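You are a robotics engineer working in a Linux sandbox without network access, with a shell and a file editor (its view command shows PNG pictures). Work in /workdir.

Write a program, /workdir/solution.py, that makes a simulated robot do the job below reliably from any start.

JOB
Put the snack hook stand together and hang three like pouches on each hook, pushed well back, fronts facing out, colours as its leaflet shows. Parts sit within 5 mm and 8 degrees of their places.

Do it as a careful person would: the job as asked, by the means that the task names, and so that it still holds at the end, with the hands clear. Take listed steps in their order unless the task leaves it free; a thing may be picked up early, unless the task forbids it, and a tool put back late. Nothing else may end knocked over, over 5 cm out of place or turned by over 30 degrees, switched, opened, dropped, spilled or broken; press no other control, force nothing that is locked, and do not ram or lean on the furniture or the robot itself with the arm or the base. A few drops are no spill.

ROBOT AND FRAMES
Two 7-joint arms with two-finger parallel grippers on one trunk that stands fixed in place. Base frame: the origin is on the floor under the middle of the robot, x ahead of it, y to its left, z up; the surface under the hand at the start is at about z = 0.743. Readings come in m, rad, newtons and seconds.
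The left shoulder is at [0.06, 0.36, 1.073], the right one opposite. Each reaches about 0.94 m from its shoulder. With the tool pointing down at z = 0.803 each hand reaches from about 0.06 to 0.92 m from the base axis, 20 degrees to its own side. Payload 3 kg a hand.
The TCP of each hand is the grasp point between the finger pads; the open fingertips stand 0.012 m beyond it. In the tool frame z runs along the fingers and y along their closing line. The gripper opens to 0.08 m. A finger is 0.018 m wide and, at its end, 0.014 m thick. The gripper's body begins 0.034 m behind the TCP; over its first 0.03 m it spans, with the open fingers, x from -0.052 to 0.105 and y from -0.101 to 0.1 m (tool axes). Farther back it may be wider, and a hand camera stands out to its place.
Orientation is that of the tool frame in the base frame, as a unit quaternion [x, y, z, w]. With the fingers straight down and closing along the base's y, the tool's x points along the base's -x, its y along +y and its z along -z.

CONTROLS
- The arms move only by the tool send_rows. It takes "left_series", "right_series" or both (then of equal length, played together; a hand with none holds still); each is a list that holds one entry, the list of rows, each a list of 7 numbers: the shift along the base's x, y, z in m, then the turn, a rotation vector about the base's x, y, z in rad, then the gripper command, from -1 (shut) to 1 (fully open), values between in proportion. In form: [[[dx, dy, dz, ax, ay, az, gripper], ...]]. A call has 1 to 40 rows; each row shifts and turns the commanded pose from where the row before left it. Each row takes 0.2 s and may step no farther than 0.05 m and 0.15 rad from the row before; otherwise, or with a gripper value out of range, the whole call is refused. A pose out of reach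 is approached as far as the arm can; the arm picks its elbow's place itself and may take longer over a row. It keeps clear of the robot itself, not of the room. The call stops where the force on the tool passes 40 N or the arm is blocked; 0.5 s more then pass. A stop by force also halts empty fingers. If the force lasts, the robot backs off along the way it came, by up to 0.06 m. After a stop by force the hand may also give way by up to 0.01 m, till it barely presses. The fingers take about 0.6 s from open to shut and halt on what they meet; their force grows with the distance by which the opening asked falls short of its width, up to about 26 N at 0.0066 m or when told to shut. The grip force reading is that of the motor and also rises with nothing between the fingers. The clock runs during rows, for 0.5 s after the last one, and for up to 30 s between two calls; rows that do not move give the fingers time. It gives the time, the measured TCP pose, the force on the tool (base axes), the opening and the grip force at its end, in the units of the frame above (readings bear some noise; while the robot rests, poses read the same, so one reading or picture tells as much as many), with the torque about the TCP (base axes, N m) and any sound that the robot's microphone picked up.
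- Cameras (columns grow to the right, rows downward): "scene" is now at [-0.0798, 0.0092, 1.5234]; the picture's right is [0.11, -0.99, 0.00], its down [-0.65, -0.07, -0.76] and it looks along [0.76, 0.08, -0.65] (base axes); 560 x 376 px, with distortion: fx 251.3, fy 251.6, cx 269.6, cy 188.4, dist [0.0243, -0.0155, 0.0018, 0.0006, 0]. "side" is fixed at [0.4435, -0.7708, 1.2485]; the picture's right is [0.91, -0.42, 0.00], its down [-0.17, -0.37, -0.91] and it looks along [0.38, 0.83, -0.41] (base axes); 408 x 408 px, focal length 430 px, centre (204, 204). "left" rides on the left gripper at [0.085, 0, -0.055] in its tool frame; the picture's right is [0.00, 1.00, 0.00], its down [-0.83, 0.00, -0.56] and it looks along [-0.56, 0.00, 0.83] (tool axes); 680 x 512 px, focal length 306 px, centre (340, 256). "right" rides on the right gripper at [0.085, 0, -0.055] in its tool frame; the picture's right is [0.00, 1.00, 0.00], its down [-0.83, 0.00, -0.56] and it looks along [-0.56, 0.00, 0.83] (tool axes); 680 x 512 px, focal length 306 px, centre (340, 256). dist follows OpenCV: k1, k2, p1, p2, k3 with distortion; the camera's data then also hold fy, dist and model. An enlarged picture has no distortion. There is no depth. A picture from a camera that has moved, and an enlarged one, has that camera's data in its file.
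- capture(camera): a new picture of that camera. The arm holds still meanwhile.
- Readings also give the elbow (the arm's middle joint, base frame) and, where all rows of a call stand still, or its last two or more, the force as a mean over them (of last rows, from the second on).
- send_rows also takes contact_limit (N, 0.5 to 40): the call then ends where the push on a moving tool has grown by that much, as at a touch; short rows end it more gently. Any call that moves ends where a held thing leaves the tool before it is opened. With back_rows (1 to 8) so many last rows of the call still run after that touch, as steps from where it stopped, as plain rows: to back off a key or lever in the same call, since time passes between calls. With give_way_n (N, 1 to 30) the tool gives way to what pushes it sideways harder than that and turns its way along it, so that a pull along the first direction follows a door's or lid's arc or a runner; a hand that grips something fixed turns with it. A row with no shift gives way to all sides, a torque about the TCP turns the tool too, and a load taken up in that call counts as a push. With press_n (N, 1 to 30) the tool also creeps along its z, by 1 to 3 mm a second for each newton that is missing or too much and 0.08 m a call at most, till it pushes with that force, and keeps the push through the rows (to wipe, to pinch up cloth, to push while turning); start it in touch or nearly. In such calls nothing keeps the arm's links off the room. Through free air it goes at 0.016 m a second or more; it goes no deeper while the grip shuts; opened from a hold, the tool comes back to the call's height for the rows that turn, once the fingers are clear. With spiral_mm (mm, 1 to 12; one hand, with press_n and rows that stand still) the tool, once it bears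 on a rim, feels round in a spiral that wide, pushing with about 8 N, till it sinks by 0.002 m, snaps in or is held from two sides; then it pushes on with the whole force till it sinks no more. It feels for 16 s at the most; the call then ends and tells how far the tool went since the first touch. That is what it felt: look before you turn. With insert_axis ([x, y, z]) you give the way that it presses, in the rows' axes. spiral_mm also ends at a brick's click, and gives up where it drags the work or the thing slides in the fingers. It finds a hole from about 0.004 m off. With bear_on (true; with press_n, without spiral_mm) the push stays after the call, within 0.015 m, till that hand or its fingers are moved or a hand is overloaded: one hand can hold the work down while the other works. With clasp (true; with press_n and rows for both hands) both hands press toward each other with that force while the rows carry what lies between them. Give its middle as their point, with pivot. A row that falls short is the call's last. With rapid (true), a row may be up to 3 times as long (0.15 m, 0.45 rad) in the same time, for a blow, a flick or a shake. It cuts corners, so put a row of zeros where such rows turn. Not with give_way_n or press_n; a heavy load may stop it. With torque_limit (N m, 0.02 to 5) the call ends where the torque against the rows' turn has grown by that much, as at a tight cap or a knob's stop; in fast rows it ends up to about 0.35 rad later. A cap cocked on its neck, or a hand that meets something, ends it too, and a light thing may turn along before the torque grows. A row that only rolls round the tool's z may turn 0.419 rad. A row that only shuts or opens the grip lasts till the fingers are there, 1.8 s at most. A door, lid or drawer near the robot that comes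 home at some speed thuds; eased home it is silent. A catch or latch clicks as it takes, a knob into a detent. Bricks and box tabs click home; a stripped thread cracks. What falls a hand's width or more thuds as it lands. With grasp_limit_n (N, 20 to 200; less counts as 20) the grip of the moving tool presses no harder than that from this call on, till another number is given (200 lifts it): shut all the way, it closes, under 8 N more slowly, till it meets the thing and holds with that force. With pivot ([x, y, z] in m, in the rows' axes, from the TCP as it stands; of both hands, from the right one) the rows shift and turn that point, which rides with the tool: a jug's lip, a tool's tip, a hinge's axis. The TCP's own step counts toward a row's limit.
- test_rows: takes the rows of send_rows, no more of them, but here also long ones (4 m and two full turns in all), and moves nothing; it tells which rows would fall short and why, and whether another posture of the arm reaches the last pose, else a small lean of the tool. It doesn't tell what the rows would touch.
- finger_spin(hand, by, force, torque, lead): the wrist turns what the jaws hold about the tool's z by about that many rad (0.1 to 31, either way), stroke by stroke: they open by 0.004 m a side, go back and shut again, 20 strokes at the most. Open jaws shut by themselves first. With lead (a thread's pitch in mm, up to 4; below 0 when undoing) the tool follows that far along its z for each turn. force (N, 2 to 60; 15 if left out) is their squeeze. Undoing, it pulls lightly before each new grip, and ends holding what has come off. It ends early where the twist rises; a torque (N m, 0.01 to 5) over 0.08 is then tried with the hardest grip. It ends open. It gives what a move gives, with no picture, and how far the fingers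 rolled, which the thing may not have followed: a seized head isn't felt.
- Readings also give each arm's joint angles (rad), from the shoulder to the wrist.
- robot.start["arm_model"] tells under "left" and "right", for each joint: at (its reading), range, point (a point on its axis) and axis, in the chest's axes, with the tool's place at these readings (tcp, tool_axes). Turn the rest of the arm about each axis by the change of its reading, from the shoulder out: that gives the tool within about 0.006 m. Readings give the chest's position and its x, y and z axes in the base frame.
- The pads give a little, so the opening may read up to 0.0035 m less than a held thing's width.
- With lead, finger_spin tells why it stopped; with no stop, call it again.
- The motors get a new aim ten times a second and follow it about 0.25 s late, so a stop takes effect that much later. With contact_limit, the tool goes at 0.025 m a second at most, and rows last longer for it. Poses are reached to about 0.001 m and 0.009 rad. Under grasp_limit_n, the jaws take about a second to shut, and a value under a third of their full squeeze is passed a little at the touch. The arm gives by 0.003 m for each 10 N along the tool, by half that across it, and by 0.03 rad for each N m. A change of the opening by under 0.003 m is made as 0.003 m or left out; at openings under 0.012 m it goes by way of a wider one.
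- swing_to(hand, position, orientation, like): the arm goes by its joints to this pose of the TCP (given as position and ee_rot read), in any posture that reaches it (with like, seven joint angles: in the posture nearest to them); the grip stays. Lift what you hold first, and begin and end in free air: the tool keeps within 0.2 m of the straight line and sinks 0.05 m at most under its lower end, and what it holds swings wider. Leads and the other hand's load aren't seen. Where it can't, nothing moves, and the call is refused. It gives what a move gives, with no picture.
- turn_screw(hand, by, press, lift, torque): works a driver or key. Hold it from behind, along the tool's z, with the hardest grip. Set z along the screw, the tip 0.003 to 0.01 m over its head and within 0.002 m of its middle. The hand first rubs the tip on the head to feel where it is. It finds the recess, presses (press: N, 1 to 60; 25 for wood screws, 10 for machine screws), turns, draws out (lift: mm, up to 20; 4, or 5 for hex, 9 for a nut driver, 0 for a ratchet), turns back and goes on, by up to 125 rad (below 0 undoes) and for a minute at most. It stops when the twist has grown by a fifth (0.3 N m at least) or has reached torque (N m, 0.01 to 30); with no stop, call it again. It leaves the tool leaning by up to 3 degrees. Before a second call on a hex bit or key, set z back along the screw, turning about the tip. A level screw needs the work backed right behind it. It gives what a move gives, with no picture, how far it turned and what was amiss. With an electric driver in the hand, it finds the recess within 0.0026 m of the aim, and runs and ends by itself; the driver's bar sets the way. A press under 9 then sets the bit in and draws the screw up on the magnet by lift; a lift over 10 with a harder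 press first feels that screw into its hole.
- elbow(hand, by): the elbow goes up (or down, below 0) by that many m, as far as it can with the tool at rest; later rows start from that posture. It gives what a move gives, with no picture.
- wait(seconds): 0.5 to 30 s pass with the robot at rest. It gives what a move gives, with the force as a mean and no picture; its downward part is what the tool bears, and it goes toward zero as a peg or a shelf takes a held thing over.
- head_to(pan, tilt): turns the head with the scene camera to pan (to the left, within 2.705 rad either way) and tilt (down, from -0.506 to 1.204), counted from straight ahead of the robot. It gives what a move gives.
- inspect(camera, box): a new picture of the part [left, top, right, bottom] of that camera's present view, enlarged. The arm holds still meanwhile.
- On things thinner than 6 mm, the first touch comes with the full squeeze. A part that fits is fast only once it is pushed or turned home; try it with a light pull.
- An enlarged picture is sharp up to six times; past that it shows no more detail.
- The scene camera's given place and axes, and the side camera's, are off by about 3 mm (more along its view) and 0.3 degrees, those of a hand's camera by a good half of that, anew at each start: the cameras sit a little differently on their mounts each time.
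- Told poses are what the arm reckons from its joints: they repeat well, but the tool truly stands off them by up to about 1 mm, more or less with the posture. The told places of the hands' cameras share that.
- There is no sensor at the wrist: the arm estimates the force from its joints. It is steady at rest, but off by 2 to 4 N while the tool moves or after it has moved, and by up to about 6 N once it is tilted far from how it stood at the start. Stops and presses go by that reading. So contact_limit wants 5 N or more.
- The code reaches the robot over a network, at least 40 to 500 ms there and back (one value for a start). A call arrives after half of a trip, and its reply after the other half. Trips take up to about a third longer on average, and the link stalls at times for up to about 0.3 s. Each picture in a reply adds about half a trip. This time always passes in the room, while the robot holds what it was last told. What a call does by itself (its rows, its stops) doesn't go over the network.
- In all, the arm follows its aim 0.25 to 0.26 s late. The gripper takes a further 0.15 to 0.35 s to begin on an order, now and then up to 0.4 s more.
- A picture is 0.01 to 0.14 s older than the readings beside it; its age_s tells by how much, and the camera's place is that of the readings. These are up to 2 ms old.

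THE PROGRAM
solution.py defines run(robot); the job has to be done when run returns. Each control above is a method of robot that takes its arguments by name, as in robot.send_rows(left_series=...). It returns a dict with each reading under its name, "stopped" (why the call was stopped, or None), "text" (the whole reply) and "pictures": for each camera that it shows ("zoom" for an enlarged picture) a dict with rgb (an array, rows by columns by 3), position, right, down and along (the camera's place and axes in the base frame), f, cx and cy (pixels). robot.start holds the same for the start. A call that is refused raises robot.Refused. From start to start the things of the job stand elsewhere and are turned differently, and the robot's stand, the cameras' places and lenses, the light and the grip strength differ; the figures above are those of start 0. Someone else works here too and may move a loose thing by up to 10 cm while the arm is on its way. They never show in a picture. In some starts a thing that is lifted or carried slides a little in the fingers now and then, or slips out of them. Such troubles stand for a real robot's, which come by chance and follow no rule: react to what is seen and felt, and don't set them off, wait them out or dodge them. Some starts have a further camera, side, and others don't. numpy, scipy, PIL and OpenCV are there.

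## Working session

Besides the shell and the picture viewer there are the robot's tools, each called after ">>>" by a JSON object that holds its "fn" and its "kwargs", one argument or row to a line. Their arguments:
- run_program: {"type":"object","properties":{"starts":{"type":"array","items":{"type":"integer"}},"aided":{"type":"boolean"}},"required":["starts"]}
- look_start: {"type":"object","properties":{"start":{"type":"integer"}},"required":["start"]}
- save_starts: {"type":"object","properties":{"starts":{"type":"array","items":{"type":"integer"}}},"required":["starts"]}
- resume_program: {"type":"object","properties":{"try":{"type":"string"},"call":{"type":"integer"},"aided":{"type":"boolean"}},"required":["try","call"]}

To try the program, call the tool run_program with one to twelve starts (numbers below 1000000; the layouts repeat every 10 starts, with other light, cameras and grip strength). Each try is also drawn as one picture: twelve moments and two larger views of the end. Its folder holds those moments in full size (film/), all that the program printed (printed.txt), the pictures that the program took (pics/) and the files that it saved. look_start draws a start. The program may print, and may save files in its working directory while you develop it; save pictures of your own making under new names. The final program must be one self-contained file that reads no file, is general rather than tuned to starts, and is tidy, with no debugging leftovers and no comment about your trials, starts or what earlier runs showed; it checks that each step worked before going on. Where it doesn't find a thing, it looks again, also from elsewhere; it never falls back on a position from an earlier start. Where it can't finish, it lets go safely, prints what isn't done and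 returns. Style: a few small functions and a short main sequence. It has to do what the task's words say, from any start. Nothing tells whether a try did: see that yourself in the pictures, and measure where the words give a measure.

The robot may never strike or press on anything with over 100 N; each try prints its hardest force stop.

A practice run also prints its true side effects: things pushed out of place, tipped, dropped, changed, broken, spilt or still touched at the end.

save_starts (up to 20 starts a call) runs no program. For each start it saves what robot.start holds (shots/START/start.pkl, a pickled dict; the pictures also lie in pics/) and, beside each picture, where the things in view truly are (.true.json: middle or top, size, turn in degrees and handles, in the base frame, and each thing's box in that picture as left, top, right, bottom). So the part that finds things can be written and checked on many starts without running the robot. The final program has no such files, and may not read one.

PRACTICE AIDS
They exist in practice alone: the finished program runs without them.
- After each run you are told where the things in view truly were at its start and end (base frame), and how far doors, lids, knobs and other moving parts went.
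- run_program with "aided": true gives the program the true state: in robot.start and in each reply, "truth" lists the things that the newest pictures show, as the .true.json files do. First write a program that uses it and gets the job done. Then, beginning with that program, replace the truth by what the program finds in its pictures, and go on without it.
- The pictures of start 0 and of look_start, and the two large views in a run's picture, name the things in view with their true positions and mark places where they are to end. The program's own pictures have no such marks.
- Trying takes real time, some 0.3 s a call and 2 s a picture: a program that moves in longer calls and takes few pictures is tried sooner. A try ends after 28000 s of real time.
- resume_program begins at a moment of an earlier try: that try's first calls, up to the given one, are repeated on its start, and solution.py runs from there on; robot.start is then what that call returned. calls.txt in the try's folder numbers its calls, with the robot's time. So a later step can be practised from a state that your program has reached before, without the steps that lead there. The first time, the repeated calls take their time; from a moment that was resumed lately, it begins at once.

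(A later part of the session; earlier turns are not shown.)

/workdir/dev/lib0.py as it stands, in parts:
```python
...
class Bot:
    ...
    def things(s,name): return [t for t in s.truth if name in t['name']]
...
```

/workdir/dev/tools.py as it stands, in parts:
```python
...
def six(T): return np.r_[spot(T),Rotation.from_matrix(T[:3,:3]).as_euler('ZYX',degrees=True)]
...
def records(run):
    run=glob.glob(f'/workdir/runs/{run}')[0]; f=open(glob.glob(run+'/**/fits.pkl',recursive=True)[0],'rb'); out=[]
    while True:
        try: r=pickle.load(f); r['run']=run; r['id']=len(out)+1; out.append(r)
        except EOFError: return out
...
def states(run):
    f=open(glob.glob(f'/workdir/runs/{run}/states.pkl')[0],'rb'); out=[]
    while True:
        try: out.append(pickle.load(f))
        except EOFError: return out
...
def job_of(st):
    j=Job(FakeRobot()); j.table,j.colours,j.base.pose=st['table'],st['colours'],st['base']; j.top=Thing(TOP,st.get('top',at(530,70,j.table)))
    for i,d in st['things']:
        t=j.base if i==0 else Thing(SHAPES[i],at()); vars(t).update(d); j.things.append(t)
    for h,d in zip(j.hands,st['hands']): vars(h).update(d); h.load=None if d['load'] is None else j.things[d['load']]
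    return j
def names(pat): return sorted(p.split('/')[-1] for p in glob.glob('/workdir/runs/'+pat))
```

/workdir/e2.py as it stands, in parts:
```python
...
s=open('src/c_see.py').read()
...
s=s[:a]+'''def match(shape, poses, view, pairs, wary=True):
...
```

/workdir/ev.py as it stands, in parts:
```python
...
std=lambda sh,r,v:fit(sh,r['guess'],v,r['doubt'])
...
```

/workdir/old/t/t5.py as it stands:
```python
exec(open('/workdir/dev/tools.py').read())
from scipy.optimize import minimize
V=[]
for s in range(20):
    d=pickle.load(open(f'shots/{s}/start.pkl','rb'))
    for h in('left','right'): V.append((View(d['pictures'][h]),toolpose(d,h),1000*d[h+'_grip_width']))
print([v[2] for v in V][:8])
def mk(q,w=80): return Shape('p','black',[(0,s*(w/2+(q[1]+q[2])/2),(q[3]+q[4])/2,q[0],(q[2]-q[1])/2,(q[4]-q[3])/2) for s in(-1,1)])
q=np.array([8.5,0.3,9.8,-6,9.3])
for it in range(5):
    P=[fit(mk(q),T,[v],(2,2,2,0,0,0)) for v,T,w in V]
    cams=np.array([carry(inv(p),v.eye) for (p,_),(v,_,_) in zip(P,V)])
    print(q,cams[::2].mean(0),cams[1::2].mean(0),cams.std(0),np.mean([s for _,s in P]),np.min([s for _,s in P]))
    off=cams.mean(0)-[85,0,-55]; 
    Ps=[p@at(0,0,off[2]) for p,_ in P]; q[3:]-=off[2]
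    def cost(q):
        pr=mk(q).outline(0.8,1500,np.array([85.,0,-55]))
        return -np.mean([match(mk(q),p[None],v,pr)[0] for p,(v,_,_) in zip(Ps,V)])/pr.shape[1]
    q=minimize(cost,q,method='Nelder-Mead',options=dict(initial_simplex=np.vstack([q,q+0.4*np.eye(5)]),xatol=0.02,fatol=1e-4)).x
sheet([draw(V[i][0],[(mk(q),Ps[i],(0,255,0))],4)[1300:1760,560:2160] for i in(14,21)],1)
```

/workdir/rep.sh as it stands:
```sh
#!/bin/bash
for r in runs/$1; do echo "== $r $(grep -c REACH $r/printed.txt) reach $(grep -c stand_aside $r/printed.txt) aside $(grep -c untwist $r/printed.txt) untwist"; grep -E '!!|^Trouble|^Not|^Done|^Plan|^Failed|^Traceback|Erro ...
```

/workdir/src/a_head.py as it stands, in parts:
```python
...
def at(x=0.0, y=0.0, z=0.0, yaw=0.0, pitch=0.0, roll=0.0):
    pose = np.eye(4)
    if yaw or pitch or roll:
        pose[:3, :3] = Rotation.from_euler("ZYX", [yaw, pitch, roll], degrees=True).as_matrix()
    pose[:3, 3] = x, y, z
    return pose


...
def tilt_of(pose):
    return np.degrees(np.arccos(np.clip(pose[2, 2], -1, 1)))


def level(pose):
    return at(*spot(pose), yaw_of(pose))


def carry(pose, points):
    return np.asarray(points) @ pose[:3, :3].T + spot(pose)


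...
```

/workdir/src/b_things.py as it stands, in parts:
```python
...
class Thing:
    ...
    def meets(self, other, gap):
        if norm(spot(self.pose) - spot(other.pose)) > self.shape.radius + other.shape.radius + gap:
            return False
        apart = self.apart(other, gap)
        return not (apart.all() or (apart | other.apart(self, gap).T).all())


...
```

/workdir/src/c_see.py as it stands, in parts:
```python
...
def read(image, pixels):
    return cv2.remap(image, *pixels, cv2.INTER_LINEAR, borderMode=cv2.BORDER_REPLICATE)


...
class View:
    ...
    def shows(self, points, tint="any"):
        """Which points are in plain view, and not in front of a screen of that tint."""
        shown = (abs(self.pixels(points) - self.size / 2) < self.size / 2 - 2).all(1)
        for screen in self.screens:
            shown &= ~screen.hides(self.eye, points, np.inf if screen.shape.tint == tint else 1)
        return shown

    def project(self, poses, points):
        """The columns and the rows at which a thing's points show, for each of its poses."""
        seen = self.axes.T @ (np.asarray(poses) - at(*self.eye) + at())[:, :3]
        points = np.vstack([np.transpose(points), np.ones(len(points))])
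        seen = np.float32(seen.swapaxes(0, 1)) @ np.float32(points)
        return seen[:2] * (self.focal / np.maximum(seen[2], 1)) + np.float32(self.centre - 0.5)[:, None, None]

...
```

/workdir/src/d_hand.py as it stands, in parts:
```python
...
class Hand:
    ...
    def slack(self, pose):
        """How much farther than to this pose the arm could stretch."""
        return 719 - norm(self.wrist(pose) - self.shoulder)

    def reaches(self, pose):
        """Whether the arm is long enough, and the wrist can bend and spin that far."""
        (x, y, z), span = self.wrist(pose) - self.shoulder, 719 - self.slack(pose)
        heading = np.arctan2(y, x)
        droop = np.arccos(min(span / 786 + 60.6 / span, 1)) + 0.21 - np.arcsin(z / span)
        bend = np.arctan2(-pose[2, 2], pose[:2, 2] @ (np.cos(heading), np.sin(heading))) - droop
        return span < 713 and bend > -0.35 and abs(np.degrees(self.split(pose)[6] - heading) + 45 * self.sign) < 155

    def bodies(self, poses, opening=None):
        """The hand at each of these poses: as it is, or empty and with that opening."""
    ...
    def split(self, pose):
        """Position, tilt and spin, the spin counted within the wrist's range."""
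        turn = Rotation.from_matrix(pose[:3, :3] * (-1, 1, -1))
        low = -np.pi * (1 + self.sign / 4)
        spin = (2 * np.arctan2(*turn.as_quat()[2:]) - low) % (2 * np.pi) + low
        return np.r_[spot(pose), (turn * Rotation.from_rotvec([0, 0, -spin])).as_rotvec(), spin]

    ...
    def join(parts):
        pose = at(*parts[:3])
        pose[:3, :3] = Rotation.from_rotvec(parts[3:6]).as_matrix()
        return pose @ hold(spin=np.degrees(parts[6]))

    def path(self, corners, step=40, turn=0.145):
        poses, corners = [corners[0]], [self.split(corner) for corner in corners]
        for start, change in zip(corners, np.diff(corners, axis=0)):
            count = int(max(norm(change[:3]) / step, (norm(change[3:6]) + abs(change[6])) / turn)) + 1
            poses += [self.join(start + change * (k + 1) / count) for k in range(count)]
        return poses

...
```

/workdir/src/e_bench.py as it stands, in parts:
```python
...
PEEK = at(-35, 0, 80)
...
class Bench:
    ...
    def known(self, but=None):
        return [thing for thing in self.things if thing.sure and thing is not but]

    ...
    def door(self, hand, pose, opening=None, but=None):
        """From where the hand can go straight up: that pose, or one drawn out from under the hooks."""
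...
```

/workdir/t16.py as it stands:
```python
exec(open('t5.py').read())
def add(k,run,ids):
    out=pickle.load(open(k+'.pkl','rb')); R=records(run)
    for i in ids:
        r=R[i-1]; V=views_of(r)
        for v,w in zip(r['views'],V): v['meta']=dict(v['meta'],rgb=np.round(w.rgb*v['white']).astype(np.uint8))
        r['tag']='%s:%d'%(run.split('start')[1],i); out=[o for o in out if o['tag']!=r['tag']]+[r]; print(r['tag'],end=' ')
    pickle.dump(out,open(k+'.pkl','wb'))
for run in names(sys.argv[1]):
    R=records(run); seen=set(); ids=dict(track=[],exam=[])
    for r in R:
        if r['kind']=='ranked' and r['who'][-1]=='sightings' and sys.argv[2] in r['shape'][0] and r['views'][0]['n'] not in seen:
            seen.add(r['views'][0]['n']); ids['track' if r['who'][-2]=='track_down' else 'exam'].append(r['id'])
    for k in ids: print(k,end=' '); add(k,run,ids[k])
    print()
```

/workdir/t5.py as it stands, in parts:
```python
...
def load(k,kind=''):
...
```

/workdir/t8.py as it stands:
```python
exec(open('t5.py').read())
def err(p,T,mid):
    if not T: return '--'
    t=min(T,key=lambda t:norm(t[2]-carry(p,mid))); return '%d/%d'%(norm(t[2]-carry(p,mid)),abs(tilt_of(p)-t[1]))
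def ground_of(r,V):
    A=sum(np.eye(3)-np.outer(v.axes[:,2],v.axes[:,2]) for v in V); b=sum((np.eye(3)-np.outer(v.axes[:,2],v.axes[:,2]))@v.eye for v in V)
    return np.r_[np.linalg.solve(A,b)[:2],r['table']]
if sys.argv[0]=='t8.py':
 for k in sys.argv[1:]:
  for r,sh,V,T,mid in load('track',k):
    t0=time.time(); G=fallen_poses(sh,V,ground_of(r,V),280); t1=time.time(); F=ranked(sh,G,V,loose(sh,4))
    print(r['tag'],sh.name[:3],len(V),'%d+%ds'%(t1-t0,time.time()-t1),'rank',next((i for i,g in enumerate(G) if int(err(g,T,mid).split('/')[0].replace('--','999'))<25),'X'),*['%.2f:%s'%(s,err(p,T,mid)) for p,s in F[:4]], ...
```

```bash
cd /workdir && ./rep.sh '034*' 170
```

```text
== runs/034_start80 0 reach 25 aside 3 untwist
FIT 13 find_parts upright 0.01 err[41.2 -208.5 0.2 20.9 0. 0. ] tilt 0 !!OFF
FIT 14 find_parts upright 0.02 err[21.4 -154.7 0.2 21. 0. 0. ] tilt 0 !!OFF
Plan #68 13s cross bar left w35 from [913. 341. 14.] tilt 0 tool 26 -> [780. 150.] yaw 180 tilt 0 tool 26
FIT 115 last_look red pouch 0.63 err[-0.3 -0.7 -2.3 5.1 -1.2 -1.4] tilt 2 !!OFF
Done. 0
== runs/034_start81 0 reach 20 aside 2 untwist
Trouble with finding the base: the base was not felt
Plan #111 14s cross bar left w35 from [922. 382. 13.] tilt 0 tool 27 -> [620. 375.] yaw 0 tilt 0 tool 27
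Plan #193 8s hook left w11 from [714. 266. 25.] tilt 2 tool 45 -> [660. 375.] yaw -89 tilt 0 tool 44
Plan #223 15s hook left w11 from [660. 373. 2.] tilt 2 tool 2 -> [660. 375.] yaw 89 tilt 0 tool 0
FIT 90 thread hook's tip 0.66 err[-4.6 1.1 1.6 -0.8 1.3 -0. ] tilt 4 !!OFF
Done. 0
== runs/034_start82 0 reach 13 aside 0 untwist
FIT 13 find_parts upright 0.01 err[33.3 -183.7 0.5 10.6 0. 0. ] tilt 0 !!OFF
FIT 14 find_parts upright 0.01 err[22.1 -125.4 0.5 10.9 0. 0. ] tilt 0 !!OFF
FIT 16 find_parts upright 0.84 err[3.1 3.5 0.5 -0.5 0. 0. ] tilt 0 !!OFF
Plan #69 13s cross bar left w35 from [917. 355. 13.] tilt 0 tool 27 -> [660. 375.] yaw -29 tilt 0 tool 27
 #82 144s L shift/put_down/travel n8 p[660.5 374.9 827.1] F[-1.2 -0.4 0.3] w14.4 J[0.5 0.8 -0.6 1.6 0.2 1.2 -0.6] STOP !!stopped in row 8 (left hand): the held thing left
 #282 475s R fetch/pick/rise n5 p[760. -305.4 910.2] F[-1.4 0.5 -1.4] w0.0 J[-0.3 0.6 0.4 1.7 0.1 0.7 -1.2] STOP !!stopped in row 5 (right hand): the held thing left the 
RANK 81 sightings green pouch 3s 0.38 0.28 0.28 0.27 0.26 errc[5.1 1.2 -4.8] tilt 117/55 yaw -14/-18 !!OFF
Plan #305 14s green pouch right w2 from [781. -257. 62.] tilt 55 tool 20 -> [740. -225.] yaw -29 tilt 0 tool 36
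FIT 92 thread hook's tip 0.60 err[-0.6 5.1 1.5 -3.3 1.8 -0.1] tilt 5 !!OFF
FIT 97 thread hook's tip 0.64 err[-0.4 4.7 1.9 -3.1 1.5 -0.1] tilt 5 !!OFF
FIT 100 thread hook's tip 0.66 err[-4.2 3. 1.5 -2.1 1.2 -0. ] tilt 5 !!OFF
FIT 102 thread hook's tip 0.57 err[-4.8 6.9 5. -4.3 3.2 -0.1] tilt 5 !!OFF
Plan #450 8s yellow pouch right w2 from [821. -311. 62.] tilt 0 tool 0 -> [740. -225.] yaw 0 tilt 0 tool 0
Trouble with pouch 5 yellow 0: the grasp missed the yellow pouch
RANK 106 sightings yellow pouch 3s 0.57 0.47 0.47 0.30 0.22 errc[0.1 -1.1 -1. ] tilt 176/0 yaw -22/-24 !!OFF
RANK 107 sightings yellow pouch 5s 0.57 0.57 0.57 0.57 0.57 errc[0.1 -1.1 -1.3] tilt 176/0 yaw -22/-24 !!OFF
RANK 108 sightings yellow pouch 1s 0.62 0.57 0.34 0.27 0.23 errc[0.9 -1. -0.9] tilt 177/0 yaw -23/-24 !!OFF
RANK 109 sightings yellow pouch 2s 0.63 0.62 0.57 0.57 0.12 errc[0.8 -0.9 -0.7] tilt 178/0 yaw 156/-24 !!OFF
RANK 110 sightings yellow pouch 2s 0.63 0.62 0.57 0.57 0.12 errc[0.8 -0.9 -0.7] tilt 177/0 yaw 156/-24 !!OFF
Trouble with pouch 5 yellow 0: the yellow pouch lies where it cannot be gripped
Trouble with pouch 5 yellow 0: the yellow pouch lies where it cannot be gripped
Trouble with pouch 5 yellow 0: the yellow pouch lies where it cannot be gripped
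Failed pouch 5 yellow 0
Not done: time cap
== runs/034_start83 0 reach 30 aside 5 untwist
Plan #121 14s cross bar left w35 from [946. 403. 14.] tilt 0 tool 44 -> [780. 375.] yaw 29 tilt 0 tool 45
Plan #425 17s red pouch left w66 from [590. -111. 8.] tilt 94 tool 6 -> [740. 375.] yaw -89 tilt 89 tool 9
Plan #457 15s red pouch left w66 from [738. 372. 10.] tilt 96 tool 4 -> [780. 375.] yaw -89 tilt 89 tool 8
Plan #479 13s red pouch left w66 from [779. 374. 10.] tilt 96 tool 51 -> [580. 300.] yaw 29 tilt 0 tool 45
 #558 884s R fetch/pick/rise n5 p[754.7 -194.7 904.7] F[-1.1 0.8 -3.5] w0.0 J[0. 0.7 0.2 1.4 0.2 1. -1.8] STOP !!stopped in row 5 (right hand): the held thing left the to
RANK 119 sightings yellow pouch 3s 0.44 0.44 0.30 0.29 0.24 err[0.9 0.4 0.6 -0.4 5.9 -0.7] tilt 0 !!OFF
RANK 120 sightings yellow pouch 5s 0.45 0.44 0.44 0.44 0.44 errc[-2.5 1.9 1.5] tilt 179/0 yaw -171/17 !!OFF
RANK 122 sightings yellow pouch 2s 0.44 0.42 0.42 0.40 0.15 err[1. 0.5 -0.9 179.7 -4.2 1.2] tilt 0 !!OFF
RANK 123 sightings yellow pouch 2s 0.44 0.42 0.42 0.41 0.15 err[1. 0.4 -0.9 179.6 -4.2 1.1] tilt 0 !!OFF
FIT 127 thread hook's tip 0.57 err[-3.6 2.8 0.1 -1.4 0.6 -0. ] tilt 6 !!OFF
FIT 132 thread hook's tip 0.61 err[-4.1 2.7 1.2 -1.5 1.2 -0. ] tilt 6 !!OFF
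FIT 135 thread hook's tip 0.66 err[-4.6 2.9 1.2 -1.6 1.6 -0.1] tilt 7 !!OFF
FIT 137 thread hook's tip 0.62 err[-4.4 2.7 1.9 -1.5 2. -0.1] tilt 7 !!OFF
Done. 0
== runs/034_start84 0 reach 11 aside 2 untwist
FIT 13 find_parts upright 0.01 err[38.4 -153. 0.1 26. 0. 0. ] tilt 0 !!OFF
FIT 14 find_parts upright 0.00 err[11. -98.9 0.1 26.1 0. 0. ] tilt 0 !!OFF
Plan #141 13s cross bar left w35 from [844. 477. 13.] tilt 0 tool 0 -> [580. 525.] yaw 0 tilt 0 tool 0
FIT 86 thread hook's tip 0.75 err[-5. 1.9 -0.3 -0.7 0.2 0. ] tilt 2 !!OFF
FIT 88 thread hook's tip 0.71 err[-5.4 2.6 0.1 -1. 0.4 0. ] tilt 2 !!OFF
FIT 91 thread hook's tip 0.69 err[-5.3 2.2 1.2 -0.6 1.2 -0. ] tilt 5 !!OFF
FIT 93 thread hook's tip 0.70 err[-4.9 2.8 0.8 -0.9 1. -0. ] tilt 5 !!OFF
FIT 96 thread hook's tip 0.76 err[-4.8 1.6 1.2 -0.3 1.2 -0. ] tilt 5 !!OFF
FIT 98 thread hook's tip 0.70 err[-5.5 2.3 2. -0.8 1.7 -0. ] tilt 5 !!OFF
FIT 101 thread hook's tip 0.71 err[-4.6 1.5 0.8 -0.3 1. -0. ] tilt 5 !!OFF
FIT 103 thread hook's tip 0.63 err[-5.7 3. 1.7 -1.2 1.5 -0. ] tilt 5 !!OFF
FIT 108 thread hook's tip 0.61 err[-5.7 3. 1.3 -1.1 1.4 -0. ] tilt 6 !!OFF
FIT 113 thread hook's tip 0.61 err[-5.1 1.8 0.4 -0.8 0.9 -0. ] tilt 6 !!OFF
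FIT 116 thread hook's tip 0.67 err[-5. 2. 2.2 -0.9 1.9 -0. ] tilt 7 !!OFF
FIT 118 thread hook's tip 0.64 err[-5.8 2.5 1.2 -1.2 1.4 -0. ] tilt 6 !!OFF
FIT 121 thread hook's tip 0.68 err[-4.8 0.1 1. 0.7 1.1 0. ] tilt 7 !!OFF
FIT 123 thread hook's tip 0.63 err[-5.4 2.2 2.4 -0.5 1.9 -0. ] tilt 7 !!OFF
FIT 128 thread hook's tip 0.63 err[-7. 3.7 1.2 -1.5 1.3 -0. ] tilt 6 !!OFF
Done. 0
== runs/034_start85 0 reach 11 aside 4 untwist
FIT 13 find_parts upright 0.02 err[171.2 -109.8 1.6 1.8 0. 0. ] tilt 0 !!OFF
FIT 14 find_parts upright 0.01 err[168.4 -50.6 1.6 1.4 0. 0. ] tilt 0 !!OFF
FIT 28 register base 0.64 err[-3.7 -3.1 0.5 0.1 0. 0. ] tilt 0 !!OFF
FIT 31 register base 0.62 err[-3.6 -3. 0.5 0.1 0. 0. ] tilt 0 !!OFF
Plan #99 16s cross bar left w35 from [876. 327. 12.] tilt 0 tool 9 -> [780. 600.] yaw 29 tilt 0 tool 9
FIT 74 pick yellow pouch 0.38 err[-0.6 -4.6 1.2 -1.4 0. 0. ] tilt 0 !!OFF
FIT 94 pick yellow pouch 0.30 err[0.4 -6.4 1.2 -0.4 0. 0. ] tilt 0 !!OFF
Done. 0
== runs/034_start86 0 reach 11 aside 1 untwist
FIT 13 find_parts upright 0.94 err[3.5 3.9 0.8 -0.9 0. 0. ] tilt 0 !!OFF
Plan #90 12s cross bar left w35 from [887. 425. 13.] tilt 0 tool 18 -> [660. 525.] yaw 0 tilt 0 tool 18
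FIT 72 pick yellow pouch 0.39 err[1.1 -5.3 0.5 -0.6 0. 0. ] tilt 0 !!OFF
FIT 92 pick yellow pouch 0.37 err[1.2 -6.2 0.5 0.2 0. 0. ] tilt 0 !!OFF
Done. 0
== runs/034_start87 0 reach 5 aside 0 untwist
FIT 13 find_parts upright 0.02 err[-53. -195.5 0.9 -11.8 0. 0. ] tilt 0 !!OFF
FIT 14 find_parts upright 0.01 err[-41.7 -136. 0.9 -11.4 0. 0. ] tilt 0 !!OFF
Plan #68 13s cross bar left w35 from [925. 329. 13.] tilt 0 tool 26 -> [780. 375.] yaw 180 tilt 0 tool 27
FIT 72 thread hook's tip 0.55 err[-6. 2.5 2.3 -0.5 1.1 -0.1] tilt 2 !!OFF
FIT 75 thread hook's tip 0.62 err[-3.9 0.3 2.3 0.4 1.4 -0. ] tilt 5 !!OFF
FIT 77 thread hook's tip 0.65 err[-4.1 1.8 2.7 -0.4 1.6 -0. ] tilt 5 !!OFF
FIT 80 thread hook's tip 0.66 err[-4.6 2.6 3.3 -1.2 2. -0. ] tilt 5 !!OFF
FIT 82 thread hook's tip 0.67 err[-4.8 2.4 3.1 -1.1 1.8 -0. ] tilt 5 !!OFF
FIT 85 thread hook's tip 0.67 err[-4.1 0.9 2. -0.3 1.2 -0. ] tilt 5 !!OFF
FIT 100 thread hook's tip 0.69 err[-3.9 0.4 2.6 0.1 1.6 -0. ] tilt 7 !!OFF
FIT 102 thread hook's tip 0.62 err[-4.5 1.3 3.5 -0.4 2.1 -0. ] tilt 7 !!OFF
FIT 107 thread hook's tip 0.63 err[-3.7 2. 3.3 -0.6 2. -0. ] tilt 7 !!OFF
FIT 112 thread hook's tip 0.63 err[-3.8 1.3 3.2 -0. 1.9 -0. ] tilt 7 !!OFF
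Done. 0
== runs/034_start88 0 reach 14 aside 2 untwist
FIT 13 find_parts upright 0.03 err[103.9 -156.8 1.3 13.7 0. 0. ] tilt 0 !!OFF
FIT 14 find_parts upright 0.01 err[90.7 -102.8 1.3 13.5 0. 0. ] tilt 0 !!OFF
FIT 16 find_parts upright 0.68 err[3. 3.2 1.3 -1.9 0. 0. ] tilt 0 !!OFF
Plan #146 14s cross bar left w35 from [793. 345. 14.] tilt 0 tool 0 -> [780. 375.] yaw 180 tilt 0 tool 0
Trouble with bringing the cross bar within reach: the grasp missed the cross bar
Plan #177 11s cross bar left w35 from [793. 345. 14.] tilt 0 tool 0 -> [780. 375.] yaw 180 tilt 0 tool 0
FIT 97 thread hook's tip 0.62 err[-6. 1.1 -1.1 -0.9 -0.2 -0. ] tilt 5 !!OFF
FIT 99 thread hook's tip 0.64 err[-6.5 0.6 2.5 -0.6 1.8 -0. ] tilt 5 !!OFF
FIT 102 thread hook's tip 0.67 err[-5.5 0.6 2.6 -0.6 1.9 -0. ] tilt 5 !!OFF
FIT 104 thread hook's tip 0.65 err[-5.7 0.4 2.6 -0.5 1.4 -0. ] tilt 4 !!OFF
FIT 107 thread hook's tip 0.60 err[-5.5 -0.2 2.1 -0.1 1.6 -0. ] tilt 5 !!OFF
FIT 109 thread hook's tip 0.58 err[-6.4 0.3 2.6 -0.4 1.9 -0. ] tilt 5 !!OFF
FIT 114 thread hook's tip 0.62 err[-4.6 0.8 2.3 -0.8 1.3 -0. ] tilt 6 !!OFF
FIT 121 pick green pouch 0.44 err[1.2 -4.8 1. -0.7 0. 0. ] tilt 0 !!OFF
FIT 124 thread hook's tip 0.61 err[-4.2 -0.3 2. -0.3 1.8 -0. ] tilt 6 !!OFF
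FIT 127 thread hook's tip 0.65 err[-3.4 -2.7 1.3 1.2 1.2 0. ] tilt 7 !!OFF
FIT 129 thread hook's tip 0.60 err[-4.8 -0.5 2.7 -0.1 2. -0. ] tilt 7 !!OFF
FIT 132 thread hook's tip 0.67 err[-4.1 -2.5 0.9 1.1 1. 0. ] tilt 7 !!OFF
FIT 134 thread hook's tip 0.63 err[-4.9 0.3 2.8 -0.5 2. -0. ] tilt 7 !!OFF
Done. 0
== runs/034_start89 0 reach 8 aside 0 untwist
FIT 13 find_parts upright 0.03 err[141.2 -134.9 0.4 10.2 0. 0. ] tilt 0 !!OFF
FIT 14 find_parts upright 0.01 err[131.1 -79.9 0.4 10.3 0. 0. ] tilt 0 !!OFF
Plan #94 12s cross bar left w35 from [908. 332. 13.] tilt 0 tool 17 -> [780. 600.] yaw 89 tilt 0 tool 18
Trouble with bringing the cross bar within reach: the grasp missed the cross bar
Plan #126 33s cross bar left w23 from [967. 397. 13.] tilt 12 tool 35 -> [780. 525.] yaw 59 tilt 0 tool 36
Trouble with bringing the cross bar within reach: the grasp missed the cross bar
Trouble with bringing the cross bar within reach: the cross bar lies where it cannot be gripped
Trouble with bringing the cross bar within reach: the cross bar lies where it cannot be gripped
Failed bringing the cross bar within reach
Not done: time cap
```

```bash
cd /workdir && cat > seg.sh <<'EOF'
#!/bin/bash
# seg.sh run from to : log lines between calls
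awk -v a=$2 -v b=$3 '/^  #/{n=substr($1,2)+0} n>=a && n<=b' runs/$1/printed.txt | sed -E 's/ J\[[^]]*\]//; s/  */ /g; s/\[ /[/g; s/\(the readings are.*//' | grep -v '^ *$' | cut -c1-${4:-170}
EOF
chmod +x seg.sh; ./seg.sh 034_start89 84 150 | grep -v "travel\|stand_aside"; echo; ./seg.sh 034_start88 146 160; echo; ./seg.sh 034_start81 8 22
```

```text
 #86 136s L examine/look_round/grip n3 p[737.2 214. 1026.6] F[1.2 -0.7 -1.2] w79.6 
RANK 33 sightings cross bar 1s 0.90 0.90 0.89 0.73 0.42 at [908.3 331.7 742.2 -8.9 0.3 0.4] err[-0.8 0.6 -0.8 0.1 0.3 0.4] tilt 0
RANK 34 sightings cross bar 1s 0.90 0.89 0.76 0.74 0.44 at [908.2 331.8 742.3 -9. 0.3 0.3] err[-0.9 0.7 -0.7 -0. 0.3 0.3] tilt 0
RANK 35 sightings cross bar 1s 0.90 0.89 0.76 0.74 0.44 at [908.2 331.8 742.3 -9. 0.3 0.3] err[-0.9 0.6 -0.7 -0. 0.3 0.3] tilt 0
Plan #94 12s cross bar left w35 from [908. 332. 13.] tilt 0 tool 17 -> [780. 600.] yaw 89 tilt 0 tool 18
 #95 161s L make_ready/shift/grip n3 p[519.7 520.3 1102.2] F[1.4 -0.2 0.5] w56.6 
 #98 169s L make_ready/shift/trim n1 p[897.8 332.6 821.1] F[1.8 0.2 -0.4] w56.6 
 #99 171s L make_ready/shift/trim n1 p[897.8 333.8 821.7] F[2.4 -0.4 0. ] w56.6 
 #100 172s L make_ready/shift/trim n1 p[897.9 332.6 822.5] F[2.9 -0.6 -0.7] w56.6 
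 #101 176s L make_ready/shift/<genexpr> n18 p[909. 331.5 787.9] F[1.9 -0.3 -0.1] w56.6 
 #102 177s L make_ready/shift/<genexpr> n3 p[907.9 331.5 781.8] F[1.1 0.9 -0.4] w56.6 
 #103 179s L shift/take/grip n3 p[908. 331.1 782.1] F[0.7 0.6 -0.3] w0.0 
Trouble with bringing the cross bar within reach: the grasp missed the cross bar
Regroup #103
 #104 181s L free_fingers/release/grip n3 p[908. 331.1 782. ] F[0.8 0.3 -0.4] w44.3 
 #105 183s L free_fingers/release/rise n5 p[907.7 331.3 816.5] F[0.1 0.2 0.7] w44.3 
RANK 36 search base 2s 0.83 0.45 0.43 0.39 0.30 at [727.3 39.8 743.4 -4.2 0. 0. ] err[-0.8 1.7 0.4 -0.2 0. 0. ] tilt 0
FIT 37 survey base 0.83 at [727.4 39.8 743.4 -4.2 0. 0. ] d [0.1 -0. 0. 0. 0. 0. ] err[-0.7 1.7 0.4 -0.2 0. 0. ] tilt 0
 #112 200s L track_down/look_round/grip n3 p[739.3 212.6 1012.1] F[0.5 1. -0.7] w80.0 
RANK 38 sightings cross bar 2s 0.93 0.79 0.44 0.41 0.39 at [966. 396.9 742.3 170. -0.4 -0.4] err[-1.3 1.7 -0.7 -0. -0.4 -0.4] tilt 0
RANK 39 sightings cross bar 4s 0.93 0.93 0.93 0.93 0.82 at [965.5 397. 742.9 -10.1 0.8 0.2] err[-1.8 1.7 -0.1 -0.1 0.8 0.2] tilt 0
RANK 40 sightings cross bar 1s 0.87 0.70 0.41 0.33 0.27 at [966.6 396.7 742. -10.1 0.4 0.4] err[-0.7 1.6 -1. -0.1 0.4 0.4] tilt 0
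RANK 41 sightings cross bar 1s 0.87 0.86 0.72 0.70 0.53 at [966.5 396.7 742. -10. 0.4 0.4] err[-0.7 1.6 -1. -0. 0.4 0.4] tilt 0
RANK 42 sightings cross bar 1s 0.87 0.86 0.72 0.70 0.53 at [966.6 396.7 742. -10. 0.4 0.4] err[-0.7 1.6 -1. -0. 0.4 0.4] tilt 0
Plan #126 33s cross bar left w23 from [967. 397. 13.] tilt 12 tool 35 -> [780. 525.] yaw 59 tilt 0 tool 36
 #127 254s L make_ready/shift/grip n3 p[520.6 520. 1102.4] F[0. 0. -0.3] w45.0 
 #130 263s L make_ready/shift/trim n1 p[914.5 268. 797.5] F[0.1 0.6 -0.3] w45.0 
 #131 264s L make_ready/shift/trim n1 p[914.3 269.3 797.2] F[0.1 0.5 -0.1] w45.0 
 #132 265s L make_ready/shift/trim n1 p[914.4 268.8 797.3] F[-0.3 1. -0.3] w45.0 
 #133 269s L make_ready/shift/<genexpr> n18 p[933.1 264.8 769.1] F[1.1 1.2 -0.3] w45.0 
 #134 271s L make_ready/shift/<genexpr> n4 p[934.4 264.9 765.5] F[-0.3 0.5 0.6] w45.0 STOP touch 
 #135 272s L make_ready/shift/rise n1 p[934.3 265. 766.8] F[-0.3 0.9 0.4] w45.0 
 #136 274s L shift/take/grip n3 p[934.2 264.7 766.8] F[0.5 0.2 0. ] w0.0 
Trouble with bringing the cross bar within reach: the grasp missed the cross bar
Regroup #136
 #137 276s L free_fingers/release/grip n3 p[934.2 264.7 766.9] F[0.6 0.4 -0.2] w33.0 
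 #138 278s L free_fingers/release/rise n5 p[934.3 265. 801.7] F[-0.2 1.4 0. ] w33.0 
RANK 43 search base 0s 0.83 0.43 0.42 0.41 0.31 at [727.5 39.8 743.4 -4.2 0. 0. ] err[-0.6 1.7 0.4 -0.2 0. 0. ] tilt 0
FIT 44 survey base 0.83 at [727.5 39.7 743.4 -4.1 0. 0. ] d [0. -0. 0. 0. 0. 0.] err[-0.6 1.7 0.4 -0.1 0. 0. ] tilt 0
 #145 295s L track_down/look_round/grip n3 p[751.9 266. 1012.6] F[0.9 0.8 -0.3] w80.0 
RANK 45 sightings cross bar 2s 0.90 0.64 0.53 0.45 0.45 at [981.4 419.5 742. 175.8 -0.2 -0.4] err[-0.8 1.4 -1. 0.8 -0.2 -0.4] tilt 0
RANK 46 sightings cross bar 4s 0.91 0.90 0.80 0.78 0.77 at [980.9 419.4 742.3 -4.3 0.8 0.4] err[-1.3 1.3 -0.7 0.7 0.8 0.4] tilt 0

 #147 226s L make_ready/shift/grip n3 p[520. 521. 1107.] F[2.9 -0.7 1.8] w56.6 
 #148 232s L make_ready/shift/travel n23 p[794.1 346. 1031.2] F[0. -0.6 1.7] w56.6 
 #149 234s L make_ready/shift/travel n5 p[792.1 345.1 826.8] F[3.1 -0.8 2.1] w56.6 
 #150 234s L make_ready/shift/trim n1 p[793.4 345. 827.1] F[2.5 -0.9 1.9] w56.6 
 #151 235s L make_ready/shift/trim n1 p[792.1 345.1 827. ] F[3.1 -1.7 2.5] w56.6 
 #152 240s L make_ready/shift/<genexpr> n18 p[794.4 344.8 790.4] F[1.6 0.9 6.8] w56.6 STOP touch 
 #153 241s L make_ready/shift/rise n1 p[794.2 344.9 792. ] F[1.5 1.2 5.4] w56.6 
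 #154 242s L shift/take/grip n3 p[794.3 344.9 792. ] F[1.5 1.1 5.3] w0.0 
Trouble with bringing the cross bar within reach: the grasp missed the cross bar
Regroup #154
 #155 244s L free_fingers/release/grip n3 p[794.3 344.9 792. ] F[1.5 1.1 5.5] w44.6 
 #156 246s L free_fingers/release/rise n5 p[793.5 344.9 826.9] F[1.2 -1.2 1.1] w44.6 
 #157 247s L survey/overlook/travel n5 p[793.6 345.2 1031.8] F[3.1 1. 1.4] w44.6 
 #158 253s L survey/overlook/travel n23 p[575.2 329. 1104.6] F[3.4 0.1 1.3] w44.6 
 #159 255s R survey/overlook/travel n7 p[575. -229.5 1104. ] F[0.5 -0.4 -1.2] w80.0 
RANK 46 search base 1s 0.87 0.48 0.43 0.42 0.34 at [704.9 7.6 746.3 2.9 0. 0. ] err[-1.1 -1.4 1.3 -0.1 0. 0. ] tilt 0
FIT 47 survey base 0.87 at [704.9 7.6 746.3 2.9 0. 0. ] d [0. 0. 0. -0. 0. 0.] err[-1.1 -1.3 1.3 -0.1 0. 0. ] tilt 0

 #8 12s L attempt/get_bearings/travel n7 p[743.2 86.9 1028.6] F[-0.4 -1.6 -0.4] w9.1 
 #9 14s L attempt/get_bearings/travel n6 p[742.2 84.6 796.5] F[0.5 0.2 -1.8] w9.1 
 #10 15s L get_bearings/feel/trim n1 p[741.9 85.5 785.6] F[-1.7 -0.4 0.2] w9.1 
 #11 16s L get_bearings/feel/trim n1 p[741.8 86. 784.1] F[-1.8 0. 0.7] w9.1 
 #12 17s L get_bearings/feel/trim n1 p[742.8 86.1 783.6] F[-1.3 -0.3 -0.3] w9.1 
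 #13 19s L attempt/get_bearings/feel n9 p[741.9 86.3 768.6] F[-1.9 -0.6 2.6] w9.1 
Trouble with finding the base: the base was not felt
Regroup #13
FIT 5 calibrate finger pad 0.77 at [576.6 -228.2 1099.7 -179.9 -0.2 -179.9] d [-2.2 1.1 1.4 0. 0. -0. ] 
 #15 22s L get_bearings/overlook/travel n6 p[741.9 86.5 1026.4] F[-0.2 -0.4 -2.4] w9.1 
 #16 25s L get_bearings/overlook/travel n7 p[574.8 328.8 1100.4] F[0.6 -2.1 -1.7] w9.1 
 #17 28s L get_bearings/calibrate/grip n3 p[574.1 329.9 1100.9] F[1. -2.2 -1.6] w80.0 
FIT 6 calibrate finger pad 0.76 at [571.8 330.9 1103.9 -180. 0.3 -179.8] d [2.2 1. -3. -0. 0. -0. ] 
RANK 7 search base 1s 0.65 0.64 0.43 0.41 0.36 at [786.7 28.7 743. -2.6 0. 0. ] err[3.9 -5.1 -5. 0.4 0. 0. ] tilt 0 !!OFF
FIT 8 survey base 0.88 at [780.2 34.5 752.5 -2.6 0. 0. ] d [-6.7 5.5 9.5 0. 0. 0. ] err[-2.8 0.3 4.5 0.4 0. 0. ] tilt 0 !!OFF
 #21 31s L attempt/get_bearings/grip n3 p[574. 329.9 1100.9] F[0.9 -2.1 -1.6] w9.8 
 #22 34s L attempt/get_bearings/travel n7 p[742.5 86.1 1028.7] F[-0.4 -1.2 0.2] w9.8 
```

```bash
cd /workdir && ls runs | wc -l; ls runs/034_start89; cat > t33.py <<'EOF'
exec(open('/workdir/dev/tools.py').read())
import re
for run in names('0*'):
    fs=sorted(glob.glob(f'runs/{run}/pics/*.true.json'),key=lambda g:int(g.split('/')[-1].split('_')[0]))
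    seq={'cross':[],'base':[]}
    if os.path.exists(f'runs/{run}/fits.pkl'):
        try:
            for r in records(run):
                for v in r['views']:
                    for t in v.get('truth',[]):
                        for k in seq:
                            if k in t['name']:
                                c=np.round(1000*np.array(t['centre'][:2])).astype(int)
                                if not seq[k] or norm(c-seq[k][-1][1])>25: seq[k].append((v['n'],c))
        except Exception as e: continue
        if seq['base']: print(run,*[k[0]+' '+' '.join('%d:%s'%(n,','.join(map(str,c))) for n,c in s[:3]) for k,s in seq.items()],sep=' | ')
EOF
python t33.py
```

```text
89
calls.txt
film
film.png
fits.pkl
pics
printed.txt
solution.py
states.pkl
014_start0 | c 3:913,341 86:568,116 128:660,127 | b 3:741,129 20:711,129 28:640,125
014_start8 | c 3:794,347 133:564,-56 177:659,-45 | b 3:793,-21 32:753,-27 54:720,-36
015_start21 | c 3:923,383 118:632,26 164:727,39 | b 3:783,34 36:746,35 50:717,34
015_start22 | c 3:918,356 82:621,11 129:717,19 | b 3:719,16 28:667,16
016_start23 | c 3:947,402 | b 3:815,141 28:787,139 44:760,137
016_start24 | c 2:846,477 189:565,119 | b 2:808,138 43:773,138 58:734,136
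016_start25 | c 2:876,328 | b 2:751,128 18:726,126 26:656,119
016_start26 | c 3:886,425 132:622,17 178:718,29 | b 3:772,27 37:743,28 53:718,27
018_start27 | c 3:926,330 84:624,40 134:717,60 | b 3:713,61 28:668,49
018_start29 | c 3:909,331 | b 3:781,2
018_start31 | c 3:923,383 128:628,28 177:722,37 | b 3:783,34 36:746,35 52:697,34
018_start33 | c 2:947,402 134:571,115 180:665,125 | b 2:815,141 36:782,138 50:744,134
018_start34 | c 3:846,477 116:565,118 165:660,129 | b 3:808,138 37:762,137 45:736,136
018_start35 | c 2:876,328 86:564,119 131:659,130 | b 2:751,128 14:656,130 28:611,124
019_start27 | c 3:926,330 87:625,40 137:717,61 | b 3:713,61 31:669,50
019_start29 | c 3:909,331 168:603,-3 215:699,9 | b 3:781,2 44:745,7 68:714,7
019_start31 | c 3:923,383 133:625,27 178:721,36 | b 3:783,34 46:748,35 62:722,35
019_start33 | c 2:947,402 151:571,114 200:666,123 | b 2:815,141 40:777,137 56:741,134
019_start34 | c 3:846,477 162:565,117 205:660,127 | b 3:808,138 45:782,138 60:756,138
019_start35 | c 2:876,328 118:573,110 168:669,120 | b 2:751,128 38:656,119 46:621,115
021_start40 | c 3:913,342 116:568,116 166:662,128 | b 3:741,129 31:710,130 39:638,125
021_start41 | c 2:923,383 134:627,24 180:723,36 | b 2:783,34 37:758,35 61:721,34
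021_start42 | c 2:918,356 100:614,10 149:708,21 | b 2:719,16 36:672,15
021_start43 | c 2:947,402 144:568,114 | b 2:815,141 37:786,138 53:753,135
021_start44 | c 3:846,477 | b 3:808,138 38:781,138 54:753,137
021_start45 | c 2:876,328 102:580,109 152:675,122 | b 2:751,128 29:724,126 37:652,118
021_start46 | c 2:886,425 140:621,17 187:716,27 | b 2:772,27 49:740,28 65:707,26
021_start47 | c 3:926,330 73:593,41 118:683,69 | b 3:713,61 17:637,54
021_start48 | c 2:794,347 152:560,-56 201:657,-48 | b 2:793,-21 42:756,-27 66:719,-37
021_start49 | c 3:909,331 71:641,26 119:735,18 | b 3:781,2 17:686,21
022_start41 | c 30:724,35 | b 30:674,30
026_start41 | c 2:923,383 136:899,298 167:681,38 | b 2:783,34 65:752,35 81:727,37
026_start43 | c 2:947,402 147:676,124 204:770,137 | b 2:815,141 52:782,138 68:753,134
028_start44 | c 3:846,477 | b 3:808,138
029_start34 | c 3:846,477 176:672,126 232:767,141 | b 3:808,138 56:782,139 72:757,138
029_start41 | c 2:923,383 121:687,39 166:781,35 | b 2:783,34 46:755,36
029_start43 | c 2:947,402 141:678,123 200:771,136 | b 2:815,141 48:784,138 64:753,134
029_start48 | c 2:794,347 194:710,-40 | b 2:793,-21 53:757,-27 77:728,-35
030_start50 | c 3:913,341 123:670,129 168:767,131 | b 3:741,129 1408:714,123
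030_start51 | c 2:923,383 | b 2:783,34 48:757,35 72:727,38
030_start52 | c 2:918,356 118:670,-64 163:769,-63 | b 2:719,16
030_start53 | c 3:947,402 | b 3:815,141 48:784,137 65:757,134
030_start54 | c 3:846,477 141:670,129 220:764,141 | b 3:808,138 49:783,139 64:755,139
030_start55 | c 3:876,328 98:612,124 144:706,128 | b 3:751,128 19:656,126
030_start56 | c 2:886,425 | b 2:772,27 15:851,-13
030_start57 | c 3:926,330 100:671,47 144:759,74 | b 3:713,61
030_start58 | c 2:794,346 251:698,-48 | b 2:793,-21 55:752,-28 78:709,-40
030_start59 | c 3:909,331 137:671,12 178:765,6 | b 3:781,2 54:742,8 76:714,10
031_start51 | c 2:923,383 | b 2:783,34 56:734,58
031_start56 | c 2:886,425 | b 2:772,27 59:733,52
031_start58 | c 2:794,346 | b 2:793,-21 53:754,-28 81:719,-38
032_start60 | c 3:913,341 325:837,275 455:711,159 | b 3:741,129
032_start62 | c 2:918,356 335:673,14 529:770,15 | b 2:719,16
032_start65 | c 3:876,328 | b 3:751,128 58:744,86
032_start67 | c 2:926,330 124:777,140 163:667,48 | b 2:713,61
033_start70 | c 3:913,341 285:610,-76 333:743,156 | b 3:741,129 138:755,154 149:730,155
033_start71 | c 2:923,383 119:609,375 162:786,51 | b 2:783,34 57:737,54
033_start73 | c 3:947,402 | b 3:815,141 66:779,138 84:740,133
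033_start76 | c 2:886,425 118:659,527 160:780,53 | b 2:772,27 56:732,54
034_start80 | c 2:913,342 90:782,150 137:698,117 | b 2:741,129 18:648,117
034_start81 | c 2:923,383 136:619,375 180:787,51 | b 2:783,34 72:737,55
034_start82 | c 2:918,356 88:660,376 140:770,16 | b 2:719,16
034_start83 | c 2:947,402 137:782,375 184:769,135 | b 2:815,141 52:782,138 72:749,133
034_start84 | c 2:846,477 163:582,525 206:760,140 | b 2:808,138 72:776,139 91:741,136
034_start85 | c 3:876,328 122:778,601 166:792,86 | b 3:751,128 60:743,85
034_start86 | c 3:886,425 109:660,524 154:777,52 | b 3:772,27 56:728,53
034_start87 | c 2:926,330 87:781,376 133:761,77 | b 2:713,61
034_start88 | c 2:794,347 201:778,375 247:755,11 | b 2:793,-21 55:752,-28 82:714,-39
034_start89 | c 2:909,331 109:967,395 142:982,418 | b 2:781,2 57:728,38
```

```bash
cd /workdir && cat > t34.py <<'EOF'
exec(open('/workdir/dev/tools.py').read())
S=states('034_start82'); st=[s for s in S if s['tag']=='plan' and 'pouch 5' in s['step']][0]
j=job_of(st); t=j.things[st['thing']]; h=j.right
print(six(t.pose))
for g in t.shape.usual:
    tool=level(t.pose)@g.pose
    def hits(bodies,gap): 
        B=list(bodies); return [(j.things.index(o),o.shape.name) for o in j.known(t) if any(b.meets(o,gap) for b in B)]
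    print(h.reaches(tool),round(h.slack(tool)),hits(h.bodies([tool],g.opening),3),hits(h.bodies([tool],g.width+9),3),j.door(h,at(z=35)@tool,g.opening,t) is not None,hits(h.bodies([level(t.pose)@PEEK@g.pose],g.opening),3))
for i,o in enumerate(j.things): print(i,o.shape.name,six(o.pose).round(),o.sure,o.mounted)
EOF
python t34.py; grep -h "survey base" runs/03*/printed.txt | awk '{print}' | grep -E "FIT (4|8) " | sed -E 's/.*err\[ *//' | awk '{printf "%s ", $3}'
```

```text
[ 821.49 -311.26  848.5    -1.23    0.      0.  ]
True 46 [(8, 'green pouch'), (10, 'red pouch')] [(8, 'green pouch')] True []
True 51 [(8, 'green pouch'), (10, 'red pouch')] [(8, 'green pouch')] True []
True 57 [(8, 'green pouch'), (10, 'red pouch')] [(8, 'green pouch')] True []
True 62 [(8, 'green pouch')] [(8, 'green pouch')] True []
True 67 [] [(8, 'green pouch')] True []
True 72 [] [(8, 'green pouch')] True []
True 77 [] [(8, 'green pouch')] True []
0 base [720.  15. 744.   1.   0.   0.] True False
1 carton [ 820. -308.  848.  -22.    0.    0.] True False
2 carton's banner [ 820. -308.  848.  -22.    0.    0.] True False
3 yellow pouch [752. -63. 930.  -0.  -0.  -1.] True True
4 green pouch [750. 100. 929.   1.  -1.  -1.] True True
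5 red pouch [750.  20. 930.   0.   1.  -3.] True True
6 red pouch [730.  18. 927.   2.   2.  -1.] True True
7 yellow pouch [ 821. -311.  848.   -1.    0.    0.] True False
8 green pouch [ 789. -374.  848.  -25.    0.    0.] True False
9 green pouch [ 900. -265.  848.  -28.    0.    0.] True False
10 red pouch [ 871. -331.  848.  -23.    0.    0.] True False
11 yellow pouch [ 839. -398.  848.  -27.    0.    0.] True False
12 cross bar [770.  15. 928.   1.   0.   0.] True True
13 holder [802. 439. 744. -21.   0.   0.] True False
14 upright [ 771. -120.  752.    1.    0.    0.] True True
15 upright [768. 150. 752.   1.   0.   0.] True True
16 hook rest [791. 265. 744. -10.   0.   0.] True False
17 hook [767.  95. 935.   1.  -5.  -0.] True True
18 hook [768.  15. 935.   1.  -5.  -0.] True True
19 hook [769. -65. 935.   1.  -5.  -0.] True True
4.8 5.5 3.6 2. 3. 2.5 3.1 0.8 1.2 0.2 1. 3. 3.6 0.5 0.6 0.9 0.5 2.2 3.6 3.9 3.2 5. 2.2 5.2 4.6 4.5 3.5 1.1 2.1 4.4 2.6 4.8 3.3 1.1 
```

```bash
cd /workdir && python t16.py '034*' pouch >/dev/null; cat > t35.py <<'EOF'
exec(open('t8.py').read())
def colours(pose,view, patch): return (read(view.rgb, view.project([pose], patch))[0] + 0.02)[view.shows(carry(pose, patch))]
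def plainness(pose,view, top):
    seen = colours(pose,view, list(product([0], [*range(-24, -9), *range(10, 25)], range(top - 22, top))))
    return -np.log((seen / seen.sum(1, keepdims=True)).std(0).sum()) if len(seen) > 400 else np.nan
n=0
for r,sh,V,T,mid in load('exam','pouch'):
    if r['tag'][:2]=='76' or (r['tag'][:2]=='71' and int(r['tag'][3:])>127) or not r['found'] or not T: continue
    p=r['found'][0][0]; t=min(T,key=lambda t:norm(t[2]-carry(p,mid)))
    if norm(t[2]-carry(p,mid))>6: continue
    print(r['tag'],sh.name[:3],'tilt %3d/%3d'%(tilt_of(p),t[1]),np.array([plainness(p,v,8) for v in V]).round(1),np.array([plainness(p,v,-72) for v in V]).round(1),np.array([abs(carry(inv(p),v.eye)[0])/norm(carry(inv(p),v.eye)) for v in V]))
EOF
python t35.py
```

```text
50:99 gre tilt  97/ 96 [4.6 4.4 4.4] [2.1 2.  2. ] [0.83 1.   0.81]
50:128 red tilt  89/ 91 [3.9 2.4 3.4] [2.5 3.  3.7] [0.72 0.95 0.67]
50:296 yel tilt  88/ 88 [3.4 4.3 4.7] [2.1 2.2 2.5] [0.74 0.95 0.69]
54:106 gre tilt  96/ 95 [4.9 4.6 4.9] [2.  2.1 2.7] [0.8  0.95 0.65]
54:120 red tilt  47/ 43 [nan nan nan] [1.7 1.5 1.6] [0.99 0.82 0.74]
54:161 gre tilt  89/ 88 [5.  4.8 5. ] [2.4 2.1 2.8] [0.72 0.94 0.67]
54:180 red tilt  97/ 96 [4.3 4.1 4.4] [1.5 1.6 1.8] [0.81 0.94 0.64]
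58:122 gre tilt   2/  0 [3.7 4.2 4.2] [2.3 2.6 2.4] [0.68 0.35 0.59]
58:168 gre tilt  96/ 95 [4.1 4.4 4.2] [2.3 2.1 2. ] [0.62 0.94 0.79]
70:117 yel tilt   1/  0 [4.3 4.5 4. ] [2.2 2.3 2.2] [0.66 0.32 0.58]
70:129 gre tilt  87/ 88 [3.9 3.5 3.7] [2.4 2.1 2.4] [0.52 0.2  0.5 ]
70:132 gre tilt   3/  0 [3.8 4.2 3.7] [2.4 2.5 2.2] [0.34 0.31 0.77]
70:144 red tilt   2/  0 [4.2 3.3 4.3] [1.6 1.8 1.6] [0.67 0.36 0.63]
70:156 yel tilt   2/  0 [4.4 4.4 4. ] [2.2 2.3 2.2] [0.68 0.35 0.6 ]
70:168 red tilt   0/  0 [3.5 3.6 3.1] [nan nan nan] [0.67 0.35 0.53]
70:180 gre tilt   2/  0 [4.8 4.3 4.2] [2.4 2.3 2.4] [0.67 0.36 0.62]
70:183 gre tilt   1/  0 [4.  4.1 3.4] [2.3 2.2 2.3] [0.61 0.3  0.6 ]
70:200 red tilt   8/  8 [3.5 3.7 3.2] [1.5 1.6 1.6] [0.67 0.41 0.56]
71:79 yel tilt   2/  0 [5.2 4.7 5.1] [2.2 2.4 2.2] [0.62 0.35 0.67]
71:98 red tilt   0/  0 [3.6 4.  3.6] [1.6 1.5 1.6] [0.58 0.3  0.63]
71:101 red tilt   1/  0 [3.8 4.  3.6] [1.2 2.1 1.6] [0.43 0.01 0.44]
71:118 yel tilt  89/ 90 [5.  5.3 4.7] [3.1 2.2 2.4] [0.68 0.93 0.67]
71:124 yel tilt  90/ 91 [5.2 5.3 4.7] [3.3 2.2 2.4] [0.67 0.92 0.66]
71:127 yel tilt  90/ 91 [5.2 5.4 5.2] [2.7 2.2 2.5] [0.69 0.93 0.66]
82:83 gre tilt  55/ 55 [5.1 5.1 4.9] [2.2 2.9 2.5] [0.4  0.32 0.76]
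82:86 gre tilt   2/  0 [3.9 4.9 4.6] [2.4 2.5 2.4] [0.33 0.29 0.77]
82:108 yel tilt 177/  0 [nan nan nan] [4.8 5.6 5.3] [0.36 0.32 0.67]
83:99 red tilt  94/ 95 [4.5 4.4 4.4] [1.1 1.2 1.2] [0.77 0.99 0.82]
83:102 red tilt  96/ 95 [5.  4.8 5. ] [2.3 1.5 1.4] [0.6  0.92 0.73]
83:105 red tilt  96/ 95 [4.9 4.8 5. ] [2.3 1.6 1.4] [0.6  0.92 0.74]
83:108 red tilt   3/  0 [4.7 4.7 4.2] [1.7 1.9 1.7] [0.76 0.28 0.3 ]
83:121 yel tilt   3/  0 [4.9 5.2 5.1] [nan nan nan] [0.75 0.36 0.51]
```

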